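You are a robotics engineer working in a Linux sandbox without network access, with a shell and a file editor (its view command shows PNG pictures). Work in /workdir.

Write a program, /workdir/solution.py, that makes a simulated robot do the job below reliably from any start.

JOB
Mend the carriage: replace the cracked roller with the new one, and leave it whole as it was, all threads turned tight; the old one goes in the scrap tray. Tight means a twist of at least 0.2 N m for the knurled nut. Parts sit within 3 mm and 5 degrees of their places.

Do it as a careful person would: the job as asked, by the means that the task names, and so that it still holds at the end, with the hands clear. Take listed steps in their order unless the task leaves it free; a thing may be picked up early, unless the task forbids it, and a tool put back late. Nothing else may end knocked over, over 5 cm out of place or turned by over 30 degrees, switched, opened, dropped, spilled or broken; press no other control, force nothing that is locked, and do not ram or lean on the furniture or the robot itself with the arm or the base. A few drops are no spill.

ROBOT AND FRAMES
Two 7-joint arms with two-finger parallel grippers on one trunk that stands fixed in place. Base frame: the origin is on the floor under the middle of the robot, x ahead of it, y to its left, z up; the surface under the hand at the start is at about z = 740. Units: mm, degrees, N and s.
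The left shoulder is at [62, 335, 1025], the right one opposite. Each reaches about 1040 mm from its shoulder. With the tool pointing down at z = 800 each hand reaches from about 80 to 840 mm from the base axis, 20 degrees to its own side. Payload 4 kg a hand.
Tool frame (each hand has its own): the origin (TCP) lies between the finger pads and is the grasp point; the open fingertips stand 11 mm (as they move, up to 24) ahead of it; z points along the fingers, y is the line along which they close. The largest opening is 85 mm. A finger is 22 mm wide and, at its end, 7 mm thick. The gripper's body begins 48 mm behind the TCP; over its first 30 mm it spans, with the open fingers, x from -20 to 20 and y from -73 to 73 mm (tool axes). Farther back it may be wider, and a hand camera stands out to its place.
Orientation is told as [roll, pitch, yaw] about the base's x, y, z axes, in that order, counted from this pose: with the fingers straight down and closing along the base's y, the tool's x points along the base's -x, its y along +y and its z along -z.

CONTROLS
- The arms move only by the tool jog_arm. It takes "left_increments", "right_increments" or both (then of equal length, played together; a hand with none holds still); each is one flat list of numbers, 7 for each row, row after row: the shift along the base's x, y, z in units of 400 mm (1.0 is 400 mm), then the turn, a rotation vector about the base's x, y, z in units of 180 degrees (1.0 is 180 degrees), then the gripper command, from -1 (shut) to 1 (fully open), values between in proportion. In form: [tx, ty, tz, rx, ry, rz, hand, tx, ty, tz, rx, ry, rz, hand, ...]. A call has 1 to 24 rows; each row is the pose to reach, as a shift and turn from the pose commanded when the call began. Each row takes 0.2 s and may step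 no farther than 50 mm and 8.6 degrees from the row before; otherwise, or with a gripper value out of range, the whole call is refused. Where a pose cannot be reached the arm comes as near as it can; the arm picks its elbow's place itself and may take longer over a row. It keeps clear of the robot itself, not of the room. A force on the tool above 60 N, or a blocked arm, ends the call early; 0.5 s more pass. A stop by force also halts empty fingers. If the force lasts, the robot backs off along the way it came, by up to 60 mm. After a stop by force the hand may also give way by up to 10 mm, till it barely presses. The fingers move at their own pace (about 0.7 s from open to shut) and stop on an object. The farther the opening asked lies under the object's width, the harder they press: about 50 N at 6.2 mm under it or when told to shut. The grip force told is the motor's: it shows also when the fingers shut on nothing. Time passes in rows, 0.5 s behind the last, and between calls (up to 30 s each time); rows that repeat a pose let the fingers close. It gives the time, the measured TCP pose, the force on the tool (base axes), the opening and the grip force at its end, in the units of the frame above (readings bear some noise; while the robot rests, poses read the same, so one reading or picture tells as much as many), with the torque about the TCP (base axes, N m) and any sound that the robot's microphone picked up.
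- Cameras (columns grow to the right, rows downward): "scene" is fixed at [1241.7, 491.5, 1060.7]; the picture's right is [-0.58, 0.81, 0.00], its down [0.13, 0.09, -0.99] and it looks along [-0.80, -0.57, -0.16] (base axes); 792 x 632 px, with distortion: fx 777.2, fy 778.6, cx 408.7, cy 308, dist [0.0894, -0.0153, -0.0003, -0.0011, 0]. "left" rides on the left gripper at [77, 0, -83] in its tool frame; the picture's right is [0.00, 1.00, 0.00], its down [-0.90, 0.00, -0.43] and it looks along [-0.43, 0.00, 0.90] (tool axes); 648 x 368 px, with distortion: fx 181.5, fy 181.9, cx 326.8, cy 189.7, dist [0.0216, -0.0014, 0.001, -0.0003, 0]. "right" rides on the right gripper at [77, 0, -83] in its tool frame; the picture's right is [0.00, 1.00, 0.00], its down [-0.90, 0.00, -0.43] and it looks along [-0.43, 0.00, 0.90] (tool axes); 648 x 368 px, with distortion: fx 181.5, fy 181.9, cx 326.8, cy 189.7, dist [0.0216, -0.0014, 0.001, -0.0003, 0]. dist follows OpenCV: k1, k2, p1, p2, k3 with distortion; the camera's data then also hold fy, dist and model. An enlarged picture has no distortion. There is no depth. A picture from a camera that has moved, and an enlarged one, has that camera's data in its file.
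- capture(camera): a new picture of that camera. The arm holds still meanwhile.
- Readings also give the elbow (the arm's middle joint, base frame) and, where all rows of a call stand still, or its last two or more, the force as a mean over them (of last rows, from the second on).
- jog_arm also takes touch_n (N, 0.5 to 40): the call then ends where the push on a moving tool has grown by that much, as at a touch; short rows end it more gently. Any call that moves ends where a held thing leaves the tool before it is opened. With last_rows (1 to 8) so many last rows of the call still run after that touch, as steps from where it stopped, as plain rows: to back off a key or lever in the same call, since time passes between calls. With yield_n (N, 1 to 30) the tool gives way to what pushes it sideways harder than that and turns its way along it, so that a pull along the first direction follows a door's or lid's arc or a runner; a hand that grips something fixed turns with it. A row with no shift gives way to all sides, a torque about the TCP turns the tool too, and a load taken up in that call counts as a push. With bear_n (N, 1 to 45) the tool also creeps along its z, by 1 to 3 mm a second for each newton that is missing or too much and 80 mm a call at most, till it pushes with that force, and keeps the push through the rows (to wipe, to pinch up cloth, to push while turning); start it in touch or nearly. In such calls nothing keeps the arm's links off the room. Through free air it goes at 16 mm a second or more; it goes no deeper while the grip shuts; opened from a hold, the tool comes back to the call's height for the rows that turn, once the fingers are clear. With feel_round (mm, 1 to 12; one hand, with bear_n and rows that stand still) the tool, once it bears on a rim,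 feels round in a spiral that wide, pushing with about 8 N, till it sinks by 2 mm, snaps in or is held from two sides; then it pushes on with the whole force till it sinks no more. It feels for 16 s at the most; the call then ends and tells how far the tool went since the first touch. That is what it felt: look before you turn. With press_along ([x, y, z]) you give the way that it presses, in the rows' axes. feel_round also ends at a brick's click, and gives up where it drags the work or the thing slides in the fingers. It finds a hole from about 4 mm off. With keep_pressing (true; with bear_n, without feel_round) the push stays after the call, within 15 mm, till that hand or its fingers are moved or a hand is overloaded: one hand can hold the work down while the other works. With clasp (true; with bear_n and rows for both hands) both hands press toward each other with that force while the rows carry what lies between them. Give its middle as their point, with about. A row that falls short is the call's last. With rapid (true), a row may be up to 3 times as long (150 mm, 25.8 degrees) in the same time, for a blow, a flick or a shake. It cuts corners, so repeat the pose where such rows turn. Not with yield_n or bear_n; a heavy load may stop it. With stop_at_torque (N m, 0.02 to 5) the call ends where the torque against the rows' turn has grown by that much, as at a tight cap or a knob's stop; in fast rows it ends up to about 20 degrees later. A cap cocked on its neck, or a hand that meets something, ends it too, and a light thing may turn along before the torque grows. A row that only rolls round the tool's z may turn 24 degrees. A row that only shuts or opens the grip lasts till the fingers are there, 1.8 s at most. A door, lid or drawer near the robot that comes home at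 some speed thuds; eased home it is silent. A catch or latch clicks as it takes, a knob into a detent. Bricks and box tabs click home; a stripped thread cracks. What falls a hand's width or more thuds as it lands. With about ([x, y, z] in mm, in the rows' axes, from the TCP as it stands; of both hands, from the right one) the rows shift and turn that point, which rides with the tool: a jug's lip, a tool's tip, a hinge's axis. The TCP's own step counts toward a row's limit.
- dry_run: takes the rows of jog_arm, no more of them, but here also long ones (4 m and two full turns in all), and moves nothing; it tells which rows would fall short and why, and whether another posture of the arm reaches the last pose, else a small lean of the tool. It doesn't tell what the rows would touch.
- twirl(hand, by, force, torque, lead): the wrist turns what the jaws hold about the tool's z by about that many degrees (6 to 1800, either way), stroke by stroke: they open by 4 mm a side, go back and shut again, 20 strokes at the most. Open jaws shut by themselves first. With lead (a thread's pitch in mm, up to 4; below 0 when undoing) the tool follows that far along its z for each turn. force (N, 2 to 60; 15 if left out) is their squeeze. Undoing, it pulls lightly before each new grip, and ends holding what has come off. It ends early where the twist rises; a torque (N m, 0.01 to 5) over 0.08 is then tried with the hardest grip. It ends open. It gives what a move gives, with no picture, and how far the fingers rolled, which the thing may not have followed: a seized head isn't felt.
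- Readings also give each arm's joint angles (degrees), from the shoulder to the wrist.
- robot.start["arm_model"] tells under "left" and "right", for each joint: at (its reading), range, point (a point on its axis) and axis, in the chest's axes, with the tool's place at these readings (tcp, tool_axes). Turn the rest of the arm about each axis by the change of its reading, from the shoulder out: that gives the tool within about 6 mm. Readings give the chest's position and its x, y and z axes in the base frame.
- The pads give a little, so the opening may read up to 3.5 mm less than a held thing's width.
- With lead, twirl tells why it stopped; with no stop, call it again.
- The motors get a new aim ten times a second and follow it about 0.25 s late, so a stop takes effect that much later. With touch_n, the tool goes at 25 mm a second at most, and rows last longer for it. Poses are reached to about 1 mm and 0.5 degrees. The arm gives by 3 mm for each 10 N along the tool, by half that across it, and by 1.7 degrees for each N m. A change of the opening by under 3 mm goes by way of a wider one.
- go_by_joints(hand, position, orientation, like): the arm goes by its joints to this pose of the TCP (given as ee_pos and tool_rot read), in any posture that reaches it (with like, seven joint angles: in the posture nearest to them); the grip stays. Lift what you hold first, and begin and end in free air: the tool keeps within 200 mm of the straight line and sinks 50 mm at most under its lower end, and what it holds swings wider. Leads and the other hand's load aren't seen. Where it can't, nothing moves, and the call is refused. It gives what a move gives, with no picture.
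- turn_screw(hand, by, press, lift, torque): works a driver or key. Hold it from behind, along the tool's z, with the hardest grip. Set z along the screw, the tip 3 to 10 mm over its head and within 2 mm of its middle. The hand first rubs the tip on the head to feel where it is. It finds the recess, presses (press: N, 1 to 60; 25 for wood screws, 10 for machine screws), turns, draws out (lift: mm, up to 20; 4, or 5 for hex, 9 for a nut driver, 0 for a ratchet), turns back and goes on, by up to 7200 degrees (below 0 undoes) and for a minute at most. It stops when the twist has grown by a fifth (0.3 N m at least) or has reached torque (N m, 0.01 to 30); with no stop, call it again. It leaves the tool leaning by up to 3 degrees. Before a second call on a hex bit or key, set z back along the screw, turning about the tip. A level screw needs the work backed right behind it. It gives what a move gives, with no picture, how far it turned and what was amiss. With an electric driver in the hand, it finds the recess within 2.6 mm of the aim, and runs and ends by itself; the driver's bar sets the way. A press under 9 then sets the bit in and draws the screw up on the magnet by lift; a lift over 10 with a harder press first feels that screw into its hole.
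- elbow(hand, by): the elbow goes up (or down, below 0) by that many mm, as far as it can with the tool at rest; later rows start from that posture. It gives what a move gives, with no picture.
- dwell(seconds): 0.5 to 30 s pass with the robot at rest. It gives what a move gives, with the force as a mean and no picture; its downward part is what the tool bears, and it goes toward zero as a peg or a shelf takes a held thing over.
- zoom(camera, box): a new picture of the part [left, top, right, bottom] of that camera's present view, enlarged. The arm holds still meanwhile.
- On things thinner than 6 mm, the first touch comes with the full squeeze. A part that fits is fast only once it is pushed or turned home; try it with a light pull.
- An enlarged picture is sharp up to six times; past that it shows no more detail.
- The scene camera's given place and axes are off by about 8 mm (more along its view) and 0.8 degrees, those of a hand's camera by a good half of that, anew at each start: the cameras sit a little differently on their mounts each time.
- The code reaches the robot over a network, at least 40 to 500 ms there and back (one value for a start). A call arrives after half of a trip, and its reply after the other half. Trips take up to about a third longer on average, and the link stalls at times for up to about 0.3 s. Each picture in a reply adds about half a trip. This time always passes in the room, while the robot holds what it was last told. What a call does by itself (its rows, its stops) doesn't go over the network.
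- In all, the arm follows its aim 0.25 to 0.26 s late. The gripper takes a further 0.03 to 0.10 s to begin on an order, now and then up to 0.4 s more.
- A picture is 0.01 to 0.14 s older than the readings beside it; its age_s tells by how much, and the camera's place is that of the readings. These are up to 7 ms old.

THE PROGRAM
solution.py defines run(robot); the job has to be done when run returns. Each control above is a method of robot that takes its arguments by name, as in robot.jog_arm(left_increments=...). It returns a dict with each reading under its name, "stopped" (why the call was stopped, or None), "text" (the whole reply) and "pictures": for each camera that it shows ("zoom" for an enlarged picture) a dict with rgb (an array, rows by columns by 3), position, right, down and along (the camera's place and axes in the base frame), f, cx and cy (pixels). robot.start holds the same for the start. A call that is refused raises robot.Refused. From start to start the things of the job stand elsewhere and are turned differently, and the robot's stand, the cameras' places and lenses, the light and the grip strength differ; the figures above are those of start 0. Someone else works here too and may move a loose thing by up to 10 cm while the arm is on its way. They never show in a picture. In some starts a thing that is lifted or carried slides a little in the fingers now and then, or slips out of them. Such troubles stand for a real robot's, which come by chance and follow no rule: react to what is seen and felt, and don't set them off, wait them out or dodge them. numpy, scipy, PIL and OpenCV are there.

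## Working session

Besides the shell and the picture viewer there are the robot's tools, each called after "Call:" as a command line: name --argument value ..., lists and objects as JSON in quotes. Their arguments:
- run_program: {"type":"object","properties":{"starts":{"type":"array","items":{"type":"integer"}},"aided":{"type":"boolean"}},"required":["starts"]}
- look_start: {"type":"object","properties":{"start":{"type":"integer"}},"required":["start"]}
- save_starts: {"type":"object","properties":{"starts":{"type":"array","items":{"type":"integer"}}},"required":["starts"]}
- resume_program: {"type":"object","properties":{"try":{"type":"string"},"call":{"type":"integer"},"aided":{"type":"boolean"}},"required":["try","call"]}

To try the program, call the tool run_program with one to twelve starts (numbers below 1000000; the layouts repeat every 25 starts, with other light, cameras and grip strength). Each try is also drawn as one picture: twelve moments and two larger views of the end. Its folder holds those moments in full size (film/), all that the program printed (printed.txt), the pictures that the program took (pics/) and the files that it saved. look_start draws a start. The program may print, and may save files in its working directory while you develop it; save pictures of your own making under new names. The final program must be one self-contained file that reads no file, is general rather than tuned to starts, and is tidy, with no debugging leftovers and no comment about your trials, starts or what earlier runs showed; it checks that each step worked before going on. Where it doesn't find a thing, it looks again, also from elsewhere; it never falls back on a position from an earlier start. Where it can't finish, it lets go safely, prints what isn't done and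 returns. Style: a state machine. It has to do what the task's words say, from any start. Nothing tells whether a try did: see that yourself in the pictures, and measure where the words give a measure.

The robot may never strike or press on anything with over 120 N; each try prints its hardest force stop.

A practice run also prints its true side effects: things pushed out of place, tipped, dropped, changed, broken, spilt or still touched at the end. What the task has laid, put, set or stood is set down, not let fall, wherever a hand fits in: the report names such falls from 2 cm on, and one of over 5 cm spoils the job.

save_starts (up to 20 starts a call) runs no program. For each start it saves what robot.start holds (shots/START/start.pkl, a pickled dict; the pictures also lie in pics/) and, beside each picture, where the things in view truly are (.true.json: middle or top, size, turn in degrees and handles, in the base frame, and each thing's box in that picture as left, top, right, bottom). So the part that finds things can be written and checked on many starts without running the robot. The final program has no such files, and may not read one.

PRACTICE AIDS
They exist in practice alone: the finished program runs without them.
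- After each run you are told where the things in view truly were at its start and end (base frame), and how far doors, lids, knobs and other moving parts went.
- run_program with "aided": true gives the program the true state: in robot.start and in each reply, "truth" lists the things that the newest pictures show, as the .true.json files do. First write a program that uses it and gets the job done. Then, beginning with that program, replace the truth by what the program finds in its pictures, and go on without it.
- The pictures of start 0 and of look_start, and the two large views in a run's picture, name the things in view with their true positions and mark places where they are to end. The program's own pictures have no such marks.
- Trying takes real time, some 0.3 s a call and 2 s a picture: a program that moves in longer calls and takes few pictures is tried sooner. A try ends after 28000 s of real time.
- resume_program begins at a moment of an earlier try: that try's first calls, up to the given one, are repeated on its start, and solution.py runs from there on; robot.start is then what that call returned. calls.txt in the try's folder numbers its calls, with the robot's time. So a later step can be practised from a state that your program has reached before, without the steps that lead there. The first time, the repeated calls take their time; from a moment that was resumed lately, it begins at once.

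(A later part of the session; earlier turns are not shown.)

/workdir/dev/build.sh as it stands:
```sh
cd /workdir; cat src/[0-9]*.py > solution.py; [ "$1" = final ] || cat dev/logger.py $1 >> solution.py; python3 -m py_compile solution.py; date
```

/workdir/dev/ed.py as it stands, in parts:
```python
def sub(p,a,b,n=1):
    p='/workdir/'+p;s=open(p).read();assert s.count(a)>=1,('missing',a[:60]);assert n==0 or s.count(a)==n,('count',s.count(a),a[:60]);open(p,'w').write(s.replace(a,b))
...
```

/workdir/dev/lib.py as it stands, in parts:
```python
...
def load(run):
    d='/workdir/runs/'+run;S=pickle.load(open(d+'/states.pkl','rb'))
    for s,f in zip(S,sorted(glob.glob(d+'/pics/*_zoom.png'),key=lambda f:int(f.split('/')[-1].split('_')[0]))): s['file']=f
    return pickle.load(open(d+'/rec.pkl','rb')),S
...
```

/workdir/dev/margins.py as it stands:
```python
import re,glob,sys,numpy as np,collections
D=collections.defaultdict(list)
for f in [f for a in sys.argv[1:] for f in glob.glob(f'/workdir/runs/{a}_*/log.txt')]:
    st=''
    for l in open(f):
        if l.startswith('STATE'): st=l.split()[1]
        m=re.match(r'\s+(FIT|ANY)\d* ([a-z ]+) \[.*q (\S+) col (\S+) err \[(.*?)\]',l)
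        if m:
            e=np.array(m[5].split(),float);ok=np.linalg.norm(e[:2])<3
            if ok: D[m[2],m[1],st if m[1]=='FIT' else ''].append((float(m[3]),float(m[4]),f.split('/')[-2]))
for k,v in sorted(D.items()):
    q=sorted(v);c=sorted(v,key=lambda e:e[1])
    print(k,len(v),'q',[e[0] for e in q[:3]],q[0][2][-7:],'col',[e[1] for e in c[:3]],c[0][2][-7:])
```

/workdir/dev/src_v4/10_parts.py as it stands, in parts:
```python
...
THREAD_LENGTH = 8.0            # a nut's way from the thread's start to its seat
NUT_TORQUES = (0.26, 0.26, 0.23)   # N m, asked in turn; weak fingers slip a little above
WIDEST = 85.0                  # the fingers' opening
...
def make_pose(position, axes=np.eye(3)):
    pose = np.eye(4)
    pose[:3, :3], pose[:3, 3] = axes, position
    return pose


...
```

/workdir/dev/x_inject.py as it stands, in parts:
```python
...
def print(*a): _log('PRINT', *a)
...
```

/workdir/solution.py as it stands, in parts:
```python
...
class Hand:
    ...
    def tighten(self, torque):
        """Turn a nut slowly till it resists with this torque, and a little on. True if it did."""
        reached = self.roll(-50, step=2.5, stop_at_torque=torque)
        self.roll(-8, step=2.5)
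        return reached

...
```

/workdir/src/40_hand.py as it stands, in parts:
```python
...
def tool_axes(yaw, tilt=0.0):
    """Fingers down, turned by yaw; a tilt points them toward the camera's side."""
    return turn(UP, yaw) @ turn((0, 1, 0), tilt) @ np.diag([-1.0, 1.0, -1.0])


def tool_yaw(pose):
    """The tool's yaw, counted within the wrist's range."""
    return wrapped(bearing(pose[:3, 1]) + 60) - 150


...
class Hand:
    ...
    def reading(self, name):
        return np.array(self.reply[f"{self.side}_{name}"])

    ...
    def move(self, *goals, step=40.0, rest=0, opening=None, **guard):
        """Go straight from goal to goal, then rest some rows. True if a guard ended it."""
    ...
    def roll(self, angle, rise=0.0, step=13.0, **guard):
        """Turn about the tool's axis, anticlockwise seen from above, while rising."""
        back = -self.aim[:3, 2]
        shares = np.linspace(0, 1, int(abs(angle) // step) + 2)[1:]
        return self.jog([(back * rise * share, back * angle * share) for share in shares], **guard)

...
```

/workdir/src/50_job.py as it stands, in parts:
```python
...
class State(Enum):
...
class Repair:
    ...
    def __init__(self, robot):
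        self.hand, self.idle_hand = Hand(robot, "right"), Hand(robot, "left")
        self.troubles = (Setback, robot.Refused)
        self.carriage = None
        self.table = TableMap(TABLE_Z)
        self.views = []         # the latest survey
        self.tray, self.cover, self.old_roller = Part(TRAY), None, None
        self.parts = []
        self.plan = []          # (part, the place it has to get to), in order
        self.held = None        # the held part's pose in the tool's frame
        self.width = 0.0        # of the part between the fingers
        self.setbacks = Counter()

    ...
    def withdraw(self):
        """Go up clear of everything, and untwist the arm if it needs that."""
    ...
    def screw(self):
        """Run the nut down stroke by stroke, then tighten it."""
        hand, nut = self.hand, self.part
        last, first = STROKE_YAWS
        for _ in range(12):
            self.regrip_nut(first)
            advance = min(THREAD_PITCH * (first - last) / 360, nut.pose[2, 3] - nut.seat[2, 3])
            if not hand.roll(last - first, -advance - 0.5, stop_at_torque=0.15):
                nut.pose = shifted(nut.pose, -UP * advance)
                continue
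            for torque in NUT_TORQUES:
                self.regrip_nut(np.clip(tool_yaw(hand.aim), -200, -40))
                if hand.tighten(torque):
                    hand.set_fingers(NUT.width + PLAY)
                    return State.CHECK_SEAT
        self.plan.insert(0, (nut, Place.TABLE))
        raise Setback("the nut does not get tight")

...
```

```bash
cd /workdir; grep -c -e leant -e blocked runs/024*/log.txt | tr '\n' ' '; python3 - <<'EOF'
import pickle,glob,numpy as np,re
for d in sorted(glob.glob('/workdir/runs/024_*')):
    R=pickle.load(open(d+'/rec.pkl','rb'));out=[]
    for i,(n,k,r) in enumerate(R):
        if k and k.get('stop_at_torque',0)>.2:
            out.append('%.2f %s tz %.2f>%.2f>%.2f grip %.0f'%(k['stop_at_torque'],bool(r['stopped']),R[i-1][2]['right_ft_torque'][2],r['right_ft_torque'][2],R[i+1][2]['right_ft_torque'][2],r['right_grasp_force']))
    heard=[(i,r['heard']) for i,(n,k,r) in enumerate(R) if r.get('heard') and 'snap' not in str(r['heard']) and 'pop' not in str(r['heard'])]
    ey=min(r['right_elbow'][1] for n,k,r in R[8:] if 'right_elbow' in r)
    print(d[-3:],' | '.join(out),'elbow y %.0f'%ey,heard)
EOF
python3 dev/margins.py 024 | tail -40
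```

```text
runs/024_start200/log.txt:0 runs/024_start201/log.txt:0 runs/024_start202/log.txt:0 runs/024_start203/log.txt:0 runs/024_start204/log.txt:0 runs/024_start205/log.txt:0 runs/024_start206/log.txt:0 runs/024_start207/log.txt:0 runs/024_start208/log.txt:0 runs/024_start209/log.txt:0 runs/024_start210/log.txt:0 runs/024_start211/log.txt:0 200 0.26 True tz -0.02>-0.04>0.18 grip 29 | 0.26 True tz -0.03>-0.08>0.23 grip 29 elbow y -359 []
201 0.26 True tz 0.01>-0.19>0.31 grip 47 | 0.26 True tz 0.02>-0.13>0.25 grip 47 elbow y -389 []
202 0.26 True tz -0.01>-0.17>0.24 grip 39 | 0.26 True tz 0.01>-0.20>0.35 grip 39 elbow y -321 []
203 0.26 True tz 0.06>-0.18>0.17 grip 44 | 0.26 True tz -0.04>-0.12>0.14 grip 43 elbow y -351 []
204 0.26 True tz -0.05>-0.14>0.21 grip 31 | 0.26 True tz -0.06>-0.20>0.25 grip 34 elbow y -351 []
205 0.26 True tz 0.02>-0.06>0.19 grip 32 | 0.26 True tz -0.04>-0.01>0.18 grip 31 elbow y -319 []
206 0.26 True tz -0.04>-0.06>0.29 grip 33 | 0.26 True tz 0.05>-0.09>0.16 grip 31 elbow y -346 []
207 0.26 True tz 0.02>0.01>0.18 grip 30 | 0.26 True tz 0.00>-0.06>0.15 grip 30 elbow y -397 []
208 0.26 True tz 0.02>-0.08>0.26 grip 37 | 0.26 True tz 0.03>-0.14>0.18 grip 37 elbow y -373 []
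209 0.26 True tz 0.03>-0.05>0.20 grip 27 | 0.26 True tz -0.01>-0.10>0.14 grip 26 elbow y -335 []
210 0.26 True tz 0.01>0.01>0.14 grip 33 | 0.26 False tz 0.04>0.18>0.17 grip 32 | 0.26 True tz 0.05>-0.08>0.07 grip 34 elbow y -333 []
211 0.26 True tz 0.00>-0.13>0.20 grip 51 | 0.26 True tz -0.01>-0.21>0.31 grip 45 elbow y -365 []
('belt clamp', 'FIT', 'check_seat') 12 q [0.87, 0.87, 0.87] tart202 col [0.77, 0.78, 0.79] tart200
('belt clamp', 'FIT', 'grasp') 36 q [0.84, 0.84, 0.84] tart200 col [0.74, 0.74, 0.75] tart200
('belt clamp', 'FIT', 'offer') 12 q [0.92, 0.94, 0.95] tart210 col [0.92, 0.93, 0.93] tart208
('belt clamp', 'FIT', 'park') 12 q [0.98, 1.0, 1.0] tart206 col [0.95, 0.95, 0.95] tart203
('brass collar', 'ANY', '') 1 q [1.0] tart207 col [0.84] tart207
('brass collar', 'FIT', 'check_seat') 12 q [0.89, 0.9, 0.9] tart211 col [0.69, 0.7, 0.71] tart211
('brass collar', 'FIT', 'grasp') 36 q [0.78, 0.78, 0.8] tart209 col [0.75, 0.75, 0.76] tart209
('brass collar', 'FIT', 'offer') 12 q [0.85, 0.86, 0.88] tart200 col [0.91, 0.92, 0.94] tart207
('brass collar', 'FIT', 'park') 12 q [0.97, 0.97, 0.98] tart211 col [0.86, 0.87, 0.88] tart211
('cover', 'ANY', '') 4 q [0.8, 0.95, 0.96] tart205 col [1.0, 1.0, 1.0] tart201
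('cover', 'FIT', 'check_seat') 12 q [0.89, 0.89, 0.9] tart200 col [1.0, 1.0, 1.0] tart207
('cover', 'FIT', 'grasp') 37 q [0.68, 0.69, 0.73] tart200 col [0.99, 0.99, 0.99] tart211
('cover', 'FIT', 'offer') 12 q [0.72, 0.8, 0.82] tart200 col [1.0, 1.0, 1.0] tart207
('cover', 'FIT', 'park') 11 q [0.84, 0.86, 0.89] tart211 col [1.0, 1.0, 1.0] tart207
('cracked roller', 'ANY', '') 12 q [0.97, 0.97, 0.98] tart200 col [0.83, 0.83, 0.84] tart209
('cracked roller', 'FIT', 'grasp') 12 q [0.53, 0.6, 0.61] tart209 col [0.79, 0.82, 0.83] tart211
('cracked roller', 'FIT', 'scrap') 12 q [0.94, 0.95, 0.95] tart202 col [0.85, 0.87, 0.88] tart202
('knurled nut', 'ANY', '') 8 q [0.86, 0.87, 0.88] tart203 col [0.92, 0.92, 0.92] tart203
('knurled nut', 'FIT', 'check_seat') 24 q [0.92, 0.93, 0.93] tart200 col [0.68, 0.68, 0.69] tart211
('knurled nut', 'FIT', 'grasp') 62 q [0.76, 0.79, 0.79] tart203 col [0.68, 0.91, 0.91] tart206
('knurled nut', 'FIT', 'offer') 24 q [0.88, 0.88, 0.88] tart202 col [0.92, 0.92, 0.92] tart209
('knurled nut', 'FIT', 'park') 23 q [0.96, 0.96, 0.97] tart204 col [0.93, 0.93, 0.93] tart206
('knurled nut', 'FIT', 'unscrew') 48 q [0.88, 0.88, 0.89] tart203 col [0.71, 0.72, 0.73] tart211
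('new roller', 'ANY', '') 23 q [0.76, 0.8, 0.89] tart203 col [1.0, 1.0, 1.0] tart207
('new roller', 'FIT', 'check_seat') 12 q [0.83, 0.85, 0.85] tart209 col [1.0, 1.0, 1.0] tart207
('new roller', 'FIT', 'grasp') 42 q [0.53, 0.58, 0.6] tart208 col [0.9, 0.99, 1.0] tart208
('new roller', 'FIT', 'offer') 12 q [0.65, 0.65, 0.68] tart202 col [1.0, 1.0, 1.0] tart207
('scrap tray', 'ANY', '') 12 q [0.95, 0.96, 0.96] tart211 col [0.93, 0.94, 0.94] tart211
('scrap tray', 'FIT', 'scrap') 12 q [0.86, 0.87, 0.88] tart211 col [0.92, 0.93, 0.93] tart211
('thread cap', 'ANY', '') 1 q [1.0] tart202 col [0.9] tart202
('thread cap', 'FIT', 'calibrate') 68 q [0.98, 0.98, 0.98] tart201 col [0.91, 0.91, 0.92] tart202
('thread cap', 'FIT', 'check_seat') 24 q [0.99, 0.99, 0.99] tart202 col [0.97, 0.97, 0.97] tart202
('thread cap', 'FIT', 'grasp') 72 q [0.64, 0.71, 0.72] tart210 col [0.73, 0.73, 0.73] tart204
('thread cap', 'FIT', 'offer') 24 q [0.62, 0.74, 0.96] tart210 col [0.96, 0.97, 0.97] tart200
('thread cap', 'FIT', 'park') 24 q [1.0, 1.0, 1.0] tart211 col [0.93, 0.93, 0.95] tart211
```

```bash
cd /workdir && cat dev/screw.py; python3 - <<'EOF'
import pickle,glob,numpy as np,re
w=lambda a:(a+180)%360-180
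for d in sorted(glob.glob('/workdir/runs/024_*')):
    R=pickle.load(open(d+'/rec.pkl','rb'));out=[]
    def nut(r):
        c=[t for t in r.get('truth',[]) if t['name']=='knurled nut']
        return min(c,key=lambda t:np.linalg.norm(np.array(t['centre'])-r['right_ee_pos']))
    for i,(n,k,r) in enumerate(R):
        if k and k.get('stop_at_torque',0)>.2:
            t=nut(r)
            if d.endswith('200') and not out: print(t);print(r['text']);out=[1]
            key=[q for q in t if 'turn' in q or 'yaw' in q][0]
            y0=nut(R[i-1][2])[key];h0=R[i-1][2]['right_tool_rot'][2]
            print(d[-3:],i,'nut',[round(w(nut(R[j][2])[key]-y0)) for j in range(i-5,i+3) if 'right_ee_pos' in R[j][2]],'hand',[round(w(R[j][2]['right_tool_rot'][2]-h0),1) for j in (i,i+1)],(r['stopped'] or '')[:18],'tz',[R[j][2]['right_ft_torque'][2] for j in (i-1,i,i+1)],'z',t['centre'][2],'grip',r['right_grasp_force'])
EOF
```

```text
import sys,pickle,numpy as np
np.set_printoptions(suppress=True,linewidth=200,precision=2)
d=sys.argv[1];a,b=int(sys.argv[2]),int(sys.argv[3]);full=len(sys.argv)>4
R=pickle.load(open(f'/workdir/runs/{d}/rec.pkl','rb'))
for i in range(a,min(b,len(R))):
    n,k,r=R[i]
    if 'right_ee_pos' not in r: continue
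    if not full and not(n=='twirl' or 'stop_at_torque' in k or 'touch_n' in k): continue
    p=np.array(r['right_ee_pos']);T=[t for t in r.get('truth',[]) if t['name']=='knurled nut']
    t=min(T,key=lambda t:np.linalg.norm(t['centre']-p)) if T else {}
    print(i,n[:3],k.get('stop_at_torque',''),p,r['right_tool_rot'][2],'F',r['right_wrist_force'],'Tz',r['right_ft_torque'][2],'w',r['right_gripper_width'],r['right_grasp_force'],'nut',t.get('centre'),t.get('yaw'),t.get('tilt'),(r['stopped'] or '')[:60],[l[:150] for l in r['text'].split('\n') if l.startswith('heard') or 'rolled' in l] or '')
{'name': 'knurled nut', 'centre': [647.0, -107.0, 830.0], 'size': [26.0, 26.0, 16.0], 'yaw': 50.0, 'tilt': 0, 'foot_top_z': [822.0, 838.0]}
clock: 1009.1
left_ee_pos: [402.0, 420.3, 1120.6]
left_tool_rot: [0.0, 0.0, 0.0]
left_wrist_force: [0.3, 0.5, -0.3]
left_ft_torque: [0.01, -0.01, -0.01]
left_gripper_width: 85.1
left_grasp_force: 0.0
left_joint angles: [-71.9, 18.2, -77.3, 85.5, 17.7, 90.3, 175.3]
left_elbow: [87.7, 450.2, 1424.6]
right_ee_pos: [647.1, -106.8, 848.4]
right_tool_rot: [-0.1, -0.1, -101.7]
right_wrist_force: [-0.8, -0.2, -0.1]
right_ft_torque: [-0.03, 0.05, -0.04]
right_gripper_width: 25.6
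right_grasp_force: 29.3
right_joint angles: [16.7, 53.9, -9.4, 58.5, 8.1, 68.3, 53.0]
right_elbow: [389.1, -238.1, 1274.5]
right joints allow a turn about the tool's z of: [260.0, -140.0]
chest position: [-0.1, 0.0, 1024.8]
chest axes: [[1.0, 0.0, 0.0], [0.0, 1.0, 0.0], [0.0, 0.0, 1.0]]
stopped in row 16 (right hand): the torque grew by the amount asked; the commanded pose is now the measured one
200 488 nut [0, 0, 0, 0, 0, -8, -9, -9] hand [-36.6, -44.2] stopped in row 16  tz [-0.02, -0.04, 0.18] z 830.0 grip 29.3
200 557 nut [0, 0, 0, 0, 0, -3, -4, -4] hand [-6.2, -13.6] stopped in row 4 ( tz [-0.03, -0.08, 0.23] z 830.0 grip 28.9
201 495 nut [0, 0, 0, 0, 0, -9, -13, -13] hand [-10.1, -17.0] stopped in row 5 ( tz [0.01, -0.19, 0.31] z 830.0 grip 47.0
201 560 nut [0, 0, 0, 0, 0, -5, -9, -9] hand [-5.6, -12.8] stopped in row 3 ( tz [0.02, -0.13, 0.25] z 830.0 grip 47.0
202 437 nut [0, 0, 0, 0, 0, -7, -10, -10] hand [-8.7, -15.8] stopped in row 5 ( tz [-0.01, -0.17, 0.24] z 830.0 grip 38.9
202 503 nut [-1, 0, 0, 0, 0, -5, -8, -9] hand [-3.7, -11.0] stopped in row 3 ( tz [0.01, -0.2, 0.35] z 830.0 grip 39.3
203 796 nut [0, 0, 0, 0, 0, -5, -8, -8] hand [-7.8, -15.0] stopped in row 4 ( tz [0.06, -0.18, 0.17] z 830.0 grip 43.6
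203 860 nut [0, 0, 0, 0, 0, -5, -7, -7] hand [-5.0, -12.2] stopped in row 3 ( tz [-0.04, -0.12, 0.14] z 830.0 grip 43.1
204 415 nut [0, 0, 0, 0, 0, -5, -7, -7] hand [-5.2, -12.5] stopped in row 3 ( tz [-0.05, -0.14, 0.21] z 830.0 grip 31.4
204 479 nut [0, 0, 0, 0, 0, -8, -11, -11] hand [-21.6, -29.0] stopped in row 10  tz [-0.06, -0.2, 0.25] z 830.0 grip 34.2
205 447 nut [0, 0, 0, 0, 0, -6, -9, -9] hand [-33.1, -40.5] stopped in row 15  tz [0.02, -0.06, 0.19] z 830.0 grip 31.6
205 512 nut [-1, 0, 0, 0, 0, -4, -5, -6] hand [-8.1, -15.7] stopped in row 5 ( tz [-0.04, -0.01, 0.18] z 830.0 grip 30.6
206 455 nut [0, 0, 0, 0, 0, -8, -11, -11] hand [-35.1, -42.4] stopped in row 16  tz [-0.04, -0.06, 0.29] z 830.0 grip 32.6
206 521 nut [0, 0, 0, 0, 0, -13, -13, -13] hand [-20.6, -28.0] stopped in row 10  tz [0.05, -0.09, 0.16] z 830.0 grip 31.4
207 436 nut [0, 0, 0, 0, 0, -12, -13, -13] hand [-29.3, -36.6] stopped in row 13  tz [0.02, 0.01, 0.18] z 830.0 grip 30.3
207 500 nut [0, 0, 0, 0, 0, -11, -12, -12] hand [-27.1, -34.8] stopped in row 12  tz [0.0, -0.06, 0.15] z 830.0 grip 29.9
208 409 nut [0, 0, 0, 0, 0, -5, -9, -9] hand [-5.2, -12.4] stopped in row 3 ( tz [0.02, -0.08, 0.26] z 830.0 grip 37.1
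208 473 nut [-1, 0, 0, 0, 0, -6, -9, -9] hand [-5.4, -12.7] stopped in row 3 ( tz [0.03, -0.14, 0.18] z 830.0 grip 36.8
209 433 nut [0, 0, 0, 0, 0, -6, -8, -8] hand [-36.4, -43.7] stopped in row 16  tz [0.03, -0.05, 0.2] z 830.0 grip 27.0
209 497 nut [0, 0, 0, 0, 0, -3, -5, -5] hand [-7.8, -15.2] stopped in row 4 ( tz [-0.01, -0.1, 0.14] z 830.0 grip 26.2
210 418 nut [0, 0, 0, 0, 0, -6, -8, -8] hand [-34.3, -41.8] stopped in row 16  tz [0.01, 0.01, 0.14] z 830.0 grip 32.7
210 484 nut [0, 0, 0, 0, 0, -5, -5, -5] hand [-49.6, -57.7]  tz [0.04, 0.18, 0.17] z 830.0 grip 32.3
210 490 nut [0, 0, 0, 0, 0, -1, -1, -1] hand [-9.1, -16.5] stopped in row 5 ( tz [0.05, -0.08, 0.07] z 830.0 grip 33.6
211 444 nut [0, 0, 0, 0, 0, -6, -10, -11] hand [-6.5, -13.7] stopped in row 4 ( tz [0.0, -0.13, 0.2] z 830.0 grip 50.8
211 508 nut [-1, 0, 0, 0, 0, -10, -13, -13] hand [-11.1, -18.0] stopped in row 6 ( tz [-0.01, -0.21, 0.31] z 830.0 grip 44.9
```

```bash
cd /workdir && cat > /tmp/e.py <<'EOF'
exec(open('dev/ed.py').read())
sub('src/10_parts.py','''NUT_TORQUES = (0.26, 0.26, 0.23)   # N m, asked in turn; weak fingers slip a little above''','''NUT_TORQUES = (0.3, 0.26, 0.24)    # N m; the next is asked if the fingers slip first''')
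sub('src/50_job.py','''(Setback, robot.Refused)''','''(Setback, robot.Refused, ValueError, cv2.error)''')
EOF
python3 /tmp/e.py; sh dev/build.sh; python3 dev/names.py; cp -r src dev/src_v5
```

```text
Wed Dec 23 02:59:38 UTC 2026
unused globals ['run']
unknown attrs ['Refused', 'dry_run', 'elbow', 'fun', 'integers', 'jog_arm', 'start', 'value', 'x', 'zoom']
unused methods [] unread attrs set()
long lines []
```

Call:
run_program --starts '[209,210,211,201]' --aided true

```text
start 209: the program ran to its end; ended at 1178 s after 560 calls; force stops 0; side effects: none; picture: runs/025_start209/film.png
truly, at the start (base frame, mm): roller middle [906.0, 62.0, 747.0], turned 30.0 degrees; brass collar middle [718.0, -80.0, 789.0], turned -180.0 degrees; roller middle [622.0, -80.0, 775.0], turned -180.0 degrees; brass collar middle [622.0, -80.0, 789.0], turned -180.0 degrees; roller middle [718.0, -134.0, 775.0], turned -180.0 degrees; brass collar middle [718.0, -134.0, 789.0], turned -180.0 degrees; roller middle [622.0, -134.0, 775.0], turned -180.0 degrees; brass collar middle [622.0, -134.0, 789.0], turned -180.0 degrees; carriage cover middle [670.0, -107.0, 804.0], turned -180.0 degrees; belt clamp middle [670.0, -107.0, 817.0], turned -180.0 degrees; knurled nut middle [697.0, -107.0, 830.0], turned -180.0 degrees; thread cap middle [697.0, -107.0, 852.0], turned -180.0 degrees; knurled nut middle [643.0, -107.0, 830.0], turned -180.0 degrees; thread cap middle [643.0, -107.0, 852.0], turned -180.0 degrees; cracked roller middle [718.0, -80.0, 775.0], turned -180.0 degrees; scrap tray top [421.0, -155.0, 744.0], turned 172.0 degrees
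truly, at the end (base frame, mm): roller middle [718.0, -80.0, 775.0], turned -111.0 degrees; brass collar middle [718.0, -80.0, 789.0], turned -170.0 degrees; roller middle [622.0, -80.0, 775.0], turned -180.0 degrees; brass collar middle [622.0, -80.0, 789.0], turned -180.0 degrees; roller middle [718.0, -134.0, 775.0], turned -180.0 degrees; brass collar middle [718.0, -134.0, 789.0], turned -180.0 degrees; roller middle [622.0, -134.0, 775.0], turned -180.0 degrees; brass collar middle [622.0, -134.0, 789.0], turned -180.0 degrees; carriage cover middle [671.0, -106.0, 804.0], turned 180.0 degrees; belt clamp middle [670.0, -107.0, 817.0], turned 180.0 degrees; knurled nut middle [697.0, -107.0, 830.0], turned 44.0 degrees; thread cap middle [697.0, -107.0, 852.0], turned -161.0 degrees; knurled nut middle [643.0, -107.0, 830.0], turned 25.0 degrees; thread cap middle [643.0, -107.0, 852.0], turned -170.0 degrees; cracked roller middle [420.0, -155.0, 751.0], turned -148.0 degrees; scrap tray top [421.0, -155.0, 744.0], turned 172.0 degrees
The carriage is mended; the cracked roller is in the scrap tray.

start 210: the program ran to its end; ended at 1074 s after 542 calls; force stops 0; side effects: none; picture: runs/025_start210/film.png
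truly, at the start (base frame, mm): roller middle [552.0, -173.0, 747.0], turned -80.0 degrees; brass collar middle [668.0, -80.0, 789.0], turned -180.0 degrees; roller middle [572.0, -80.0, 775.0], turned -180.0 degrees; brass collar middle [572.0, -80.0, 789.0], turned -180.0 degrees; roller middle [668.0, -134.0, 775.0], turned -180.0 degrees; brass collar middle [668.0, -134.0, 789.0], turned -180.0 degrees; roller middle [572.0, -134.0, 775.0], turned -180.0 degrees; brass collar middle [572.0, -134.0, 789.0], turned -180.0 degrees; carriage cover middle [620.0, -107.0, 804.0], turned -180.0 degrees; belt clamp middle [620.0, -107.0, 817.0], turned -180.0 degrees; knurled nut middle [647.0, -107.0, 830.0], turned -180.0 degrees; thread cap middle [647.0, -107.0, 852.0], turned -180.0 degrees; knurled nut middle [593.0, -107.0, 830.0], turned -180.0 degrees; thread cap middle [593.0, -107.0, 852.0], turned -180.0 degrees; cracked roller middle [668.0, -80.0, 775.0], turned -180.0 degrees; scrap tray top [427.0, -150.0, 744.0], turned -158.0 degrees
truly, at the end (base frame, mm): roller middle [668.0, -80.0, 775.0], turned -120.0 degrees; brass collar middle [668.0, -80.0, 789.0], turned 160.0 degrees; roller middle [572.0, -80.0, 775.0], turned -180.0 degrees; brass collar middle [572.0, -80.0, 789.0], turned -180.0 degrees; roller middle [668.0, -134.0, 775.0], turned -180.0 degrees; brass collar middle [668.0, -134.0, 789.0], turned -180.0 degrees; roller middle [572.0, -134.0, 775.0], turned -180.0 degrees; brass collar middle [572.0, -134.0, 789.0], turned -180.0 degrees; carriage cover middle [620.0, -107.0, 804.0], turned -180.0 degrees; belt clamp middle [621.0, -107.0, 817.0], turned 180.0 degrees; knurled nut middle [647.0, -107.0, 830.0], turned 59.0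 degrees; thread cap middle [647.0, -107.0, 852.0], turned 170.0 degrees; knurled nut middle [593.0, -107.0, 830.0], turned -12.0 degrees; thread cap middle [593.0, -107.0, 852.0], turned 180.0 degrees; cracked roller middle [426.0, -150.0, 751.0], turned -118.0 degrees; scrap tray top [427.0, -150.0, 744.0], turned -158.0 degrees
The carriage is mended; the cracked roller is in the scrap tray.

start 211: the program ran to its end; ended at 1114 s after 557 calls; force stops 0; side effects: none; picture: runs/025_start211/film.png
truly, at the start (base frame, mm): roller middle [845.0, -100.0, 747.0], turned 158.0 degrees; brass collar middle [668.0, -80.0, 789.0], turned -180.0 degrees; roller middle [572.0, -80.0, 775.0], turned -180.0 degrees; brass collar middle [572.0, -80.0, 789.0], turned -180.0 degrees; roller middle [668.0, -134.0, 775.0], turned -180.0 degrees; brass collar middle [668.0, -134.0, 789.0], turned -180.0 degrees; roller middle [572.0, -134.0, 775.0], turned -180.0 degrees; brass collar middle [572.0, -134.0, 789.0], turned -180.0 degrees; carriage cover middle [620.0, -107.0, 804.0], turned -180.0 degrees; belt clamp middle [620.0, -107.0, 817.0], turned -180.0 degrees; knurled nut middle [647.0, -107.0, 830.0], turned -180.0 degrees; thread cap middle [647.0, -107.0, 852.0], turned -180.0 degrees; knurled nut middle [593.0, -107.0, 830.0], turned -180.0 degrees; thread cap middle [593.0, -107.0, 852.0], turned -180.0 degrees; cracked roller middle [668.0, -80.0, 775.0], turned -180.0 degrees; scrap tray top [405.0, -11.0, 744.0], turned -159.0 degrees
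truly, at the end (base frame, mm): roller middle [668.0, -79.0, 775.0], turned 167.0 degrees; brass collar middle [668.0, -79.0, 789.0], turned 180.0 degrees; roller middle [572.0, -80.0, 775.0], turned -180.0 degrees; brass collar middle [572.0, -80.0, 789.0], turned -180.0 degrees; roller middle [668.0, -134.0, 775.0], turned -180.0 degrees; brass collar middle [668.0, -134.0, 789.0], turned -180.0 degrees; roller middle [572.0, -134.0, 775.0], turned -180.0 degrees; brass collar middle [572.0, -134.0, 789.0], turned -180.0 degrees; carriage cover middle [620.0, -106.0, 804.0], turned -180.0 degrees; belt clamp middle [620.0, -106.0, 817.0], turned 180.0 degrees; knurled nut middle [647.0, -107.0, 830.0], turned 42.0 degrees; thread cap middle [647.0, -107.0, 852.0], turned -180.0 degrees; knurled nut middle [593.0, -107.0, 830.0], turned -14.0 degrees; thread cap middle [593.0, -107.0, 852.0], turned 172.0 degrees; cracked roller middle [405.0, -10.0, 751.0], turned -120.0 degrees; scrap tray top [405.0, -11.0, 744.0], turned -159.0 degrees
The carriage is mended; the cracked roller is in the scrap tray.

start 201: the program ran to its end; ended at 1181 s after 572 calls; force stops 0; side effects: none; picture: runs/025_start201/film.png
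truly, at the start (base frame, mm): roller middle [846.0, -64.0, 747.0], turned 114.0 degrees; brass collar middle [718.0, -80.0, 789.0], turned -180.0 degrees; roller middle [622.0, -80.0, 775.0], turned -180.0 degrees; brass collar middle [622.0, -80.0, 789.0], turned -180.0 degrees; roller middle [718.0, -134.0, 775.0], turned -180.0 degrees; brass collar middle [718.0, -134.0, 789.0], turned -180.0 degrees; roller middle [622.0, -134.0, 775.0], turned -180.0 degrees; brass collar middle [622.0, -134.0, 789.0], turned -180.0 degrees; carriage cover middle [670.0, -107.0, 804.0], turned -180.0 degrees; belt clamp middle [670.0, -107.0, 817.0], turned -180.0 degrees; knurled nut middle [697.0, -107.0, 830.0], turned -180.0 degrees; thread cap middle [697.0, -107.0, 852.0], turned -180.0 degrees; knurled nut middle [643.0, -107.0, 830.0], turned -180.0 degrees; thread cap middle [643.0, -107.0, 852.0], turned -180.0 degrees; cracked roller middle [718.0, -80.0, 775.0], turned -180.0 degrees; scrap tray top [480.0, 4.0, 744.0], turned 164.0 degrees
truly, at the end (base frame, mm): roller middle [718.0, -79.0, 775.0], turned 143.0 degrees; brass collar middle [718.0, -80.0, 789.0], turned -161.0 degrees; roller middle [622.0, -80.0, 775.0], turned -180.0 degrees; brass collar middle [622.0, -80.0, 789.0], turned -180.0 degrees; roller middle [718.0, -134.0, 775.0], turned -180.0 degrees; brass collar middle [718.0, -134.0, 789.0], turned -180.0 degrees; roller middle [622.0, -134.0, 775.0], turned -180.0 degrees; brass collar middle [622.0, -134.0, 789.0], turned -180.0 degrees; carriage cover middle [671.0, -107.0, 804.0], turned 180.0 degrees; belt clamp middle [670.0, -107.0, 817.0], turned 180.0 degrees; knurled nut middle [697.0, -107.0, 830.0], turned 40.0 degrees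; thread cap middle [697.0, -107.0, 852.0], turned -140.0 degrees; knurled nut middle [643.0, -107.0, 830.0], turned 99.0 degrees; thread cap middle [643.0, -107.0, 852.0], turned -180.0 degrees; cracked roller middle [480.0, 4.0, 751.0], turned -156.0 degrees; scrap tray top [481.0, 4.0, 744.0], turned 164.0 degrees
The carriage is mended; the cracked roller is in the scrap tray.
```

```bash
cd /workdir && cat > dev/tight.py <<'EOF'
import pickle,glob,numpy as np,re,sys
w=lambda a:(a+180)%360-180
for d in sorted(glob.glob('/workdir/runs/%s_*'%sys.argv[1])):
    R=pickle.load(open(d+'/rec.pkl','rb'))
    def nut(r):
        c=[t for t in r.get('truth',[]) if t['name']=='knurled nut']
        return min(c,key=lambda t:np.linalg.norm(np.array(t['centre'])-r['right_ee_pos']))
    for i,(n,k,r) in enumerate(R):
        if k and k.get('stop_at_torque',0)>.2:
            y0=nut(R[i-1][2])['yaw'];h0=R[i-1][2]['right_tool_rot'][2]
            print(d[-3:],i,k['stop_at_torque'],'nut',[round(w(nut(R[j][2])['yaw']-y0)) for j in range(i,i+3) if 'right_ee_pos' in R[j][2]],'hand',[round(w(R[j][2]['right_tool_rot'][2]-h0),1) for j in (i,i+1)],(r['stopped'] or '')[:18],'tz',[R[j][2]['right_ft_torque'][2] for j in (i-1,i,i+1)],'grip',r['right_grasp_force'])
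    print({str(r['heard']) for n,k,r in R if r.get('heard')})
EOF
python3 dev/tight.py 025; grep -n -i "torque" runs/025_start209/calls.txt | tail -12 | cut -c1-260; head -5 runs/025_start209/calls.txt | cut -c1-260
```

```text
201 447 0.3 nut [-10, -12, -12] hand [-12.4, -19.5] stopped in row 6 ( tz [0.0, -0.16, 0.27] grip 46.1
201 516 0.3 nut [-6, -10, -10] hand [-6.8, -13.7] stopped in row 4 ( tz [-0.05, -0.19, 0.31] grip 46.2
{'pop', 'snap'}
209 433 0.3 nut [-9, -9, -9] hand [-39.7, -47.3] stopped in row 18  tz [0.0, -0.04, 0.16] grip 26.9
209 497 0.3 nut [-5, -7, -7] hand [-49.4, -57.5]  tz [0.04, 0.14, 0.25] grip 25.4
209 503 0.26 nut [-2, -2, -2] hand [-49.7, -57.6]  tz [0.02, 0.21, 0.1] grip 25.7
209 509 0.24 nut [-1, -1, -1] hand [-30.6, -38.3] stopped in row 14  tz [0.0, -0.09, 0.19] grip 26.0
{'pop', 'snap'}
210 423 0.3 nut [-8, -9, -9] hand [-24.9, -32.5] stopped in row 12  tz [0.06, -0.08, 0.17] grip 32.8
210 491 0.3 nut [-2, -3, -3] hand [-8.6, -16.0] stopped in row 5 ( tz [0.06, -0.07, 0.17] grip 32.9
{'pop', 'snap'}
211 437 0.3 nut [-10, -13, -13] hand [-10.8, -18.0] stopped in row 6 ( tz [-0.02, -0.14, 0.32] grip 50.1
211 503 0.3 nut [-5, -8, -8] hand [-5.2, -12.3] stopped in row 3 ( tz [0.04, -0.01, 0.33] grip 50.2
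{'pop', 'snap'}
1 4.8 s jog_arm
2 5.6 s jog_arm
3 9.2 s jog_arm
4 9.3 s zoom
5 11.1 s elbow
```

```bash
cd /workdir && cat > dev/x_noise.py <<'EOF'


class _Noise(Repair):
    def survey(self):
        h = self.hand; self.withdraw()
        h.move(make_pose((450, -200, 1050), tool_axes(-100)), rest=3)
        for t in (0.02, 0.03, 0.05, 0.07, 0.09):
            out = []
            for k in range(10):
                s = h.roll(-50 if tool_yaw(h.aim) > -130 else 50, step=2.5, stop_at_torque=t)
                out.append(h.reply['stopped'].split()[3] if s else '-')
            print(t, ' '.join(out))
        z = []
        for k in range(12):
            h.move(h.aim, rest=8); z.append(h.reading('ft_torque')[2])
        print(np.round(z, 2))
        return State.END
_CLS[0] = _Noise
EOF
sh dev/build.sh dev/x_noise.py
```

```text
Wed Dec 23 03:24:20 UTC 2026
```

Call:
run_program --starts '[210]' --aided true

```text
start 210: the program ran to its end; ended at 283 s after 66 calls; force stops 0; side effects: none; picture: runs/026_start210/film.png
truly, at the start (base frame, mm): roller middle [552.0, -173.0, 747.0], turned -80.0 degrees; brass collar middle [668.0, -80.0, 789.0], turned -180.0 degrees; roller middle [572.0, -80.0, 775.0], turned -180.0 degrees; brass collar middle [572.0, -80.0, 789.0], turned -180.0 degrees; roller middle [668.0, -134.0, 775.0], turned -180.0 degrees; brass collar middle [668.0, -134.0, 789.0], turned -180.0 degrees; roller middle [572.0, -134.0, 775.0], turned -180.0 degrees; brass collar middle [572.0, -134.0, 789.0], turned -180.0 degrees; carriage cover middle [620.0, -107.0, 804.0], turned -180.0 degrees; belt clamp middle [620.0, -107.0, 817.0], turned -180.0 degrees; knurled nut middle [647.0, -107.0, 830.0], turned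 -180.0 degrees; thread cap middle [647.0, -107.0, 852.0], turned -180.0 degrees; knurled nut middle [593.0, -107.0, 830.0], turned -180.0 degrees; thread cap middle [593.0, -107.0, 852.0], turned -180.0 degrees; cracked roller middle [668.0, -80.0, 775.0], turned -180.0 degrees; scrap tray top [427.0, -150.0, 744.0], turned -158.0 degrees
truly, at the end (base frame, mm): roller middle [552.0, -173.0, 747.0], turned -80.0 degrees; brass collar middle [668.0, -80.0, 789.0], turned -180.0 degrees; roller middle [572.0, -80.0, 775.0], turned -180.0 degrees; brass collar middle [572.0, -80.0, 789.0], turned -180.0 degrees; roller middle [668.0, -134.0, 775.0], turned -180.0 degrees; brass collar middle [668.0, -134.0, 789.0], turned -180.0 degrees; roller middle [572.0, -134.0, 775.0], turned -180.0 degrees; brass collar middle [572.0, -134.0, 789.0], turned -180.0 degrees; carriage cover middle [620.0, -107.0, 804.0], turned -180.0 degrees; belt clamp middle [620.0, -107.0, 817.0], turned -180.0 degrees; knurled nut middle [647.0, -107.0, 830.0], turned -180.0 degrees; thread cap middle [647.0, -107.0, 852.0], turned -180.0 degrees; knurled nut middle [593.0, -107.0, 830.0], turned -180.0 degrees; thread cap middle [593.0, -107.0, 852.0], turned -180.0 degrees; cracked roller middle [668.0, -80.0, 775.0], turned -180.0 degrees; scrap tray top [427.0, -150.0, 744.0], turned -158.0 degrees
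0.02 - - - - - - - - - -
0.03 - - - - - - - - - -
0.05 - - - - - - - - - -
0.07 - - - - - - - - - -
0.09 - - - - - - - - - -
[-0.  0.  0. -0. -0.  0.  0.  0.  0.  0.  0. -0.]
```

```bash
cd /workdir && cat > /tmp/e.py <<'EOF'
exec(open('dev/ed.py').read())
sub('src/50_job.py','''                if hand.tighten(torque):
''','''                if hand.tighten(torque):
                    print(f"A knurled nut is tightened to {torque} N m.")
''')
EOF
python3 /tmp/e.py; sh dev/build.sh final; python3 dev/names.py; rm -rf dev/src_v5; cp -r src dev/src_v5; grep -n -E "truth|open\(|pickle|_log" solution.py; wc -l solution.py; tail -3 solution.py
```

```text
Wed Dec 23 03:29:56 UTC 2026
unused globals ['run']
unknown attrs ['Refused', 'dry_run', 'elbow', 'fun', 'integers', 'jog_arm', 'start', 'value', 'x', 'zoom']
unused methods [] unread attrs set()
long lines []
1761 solution.py

def run(robot):
    Repair(robot).run()
```

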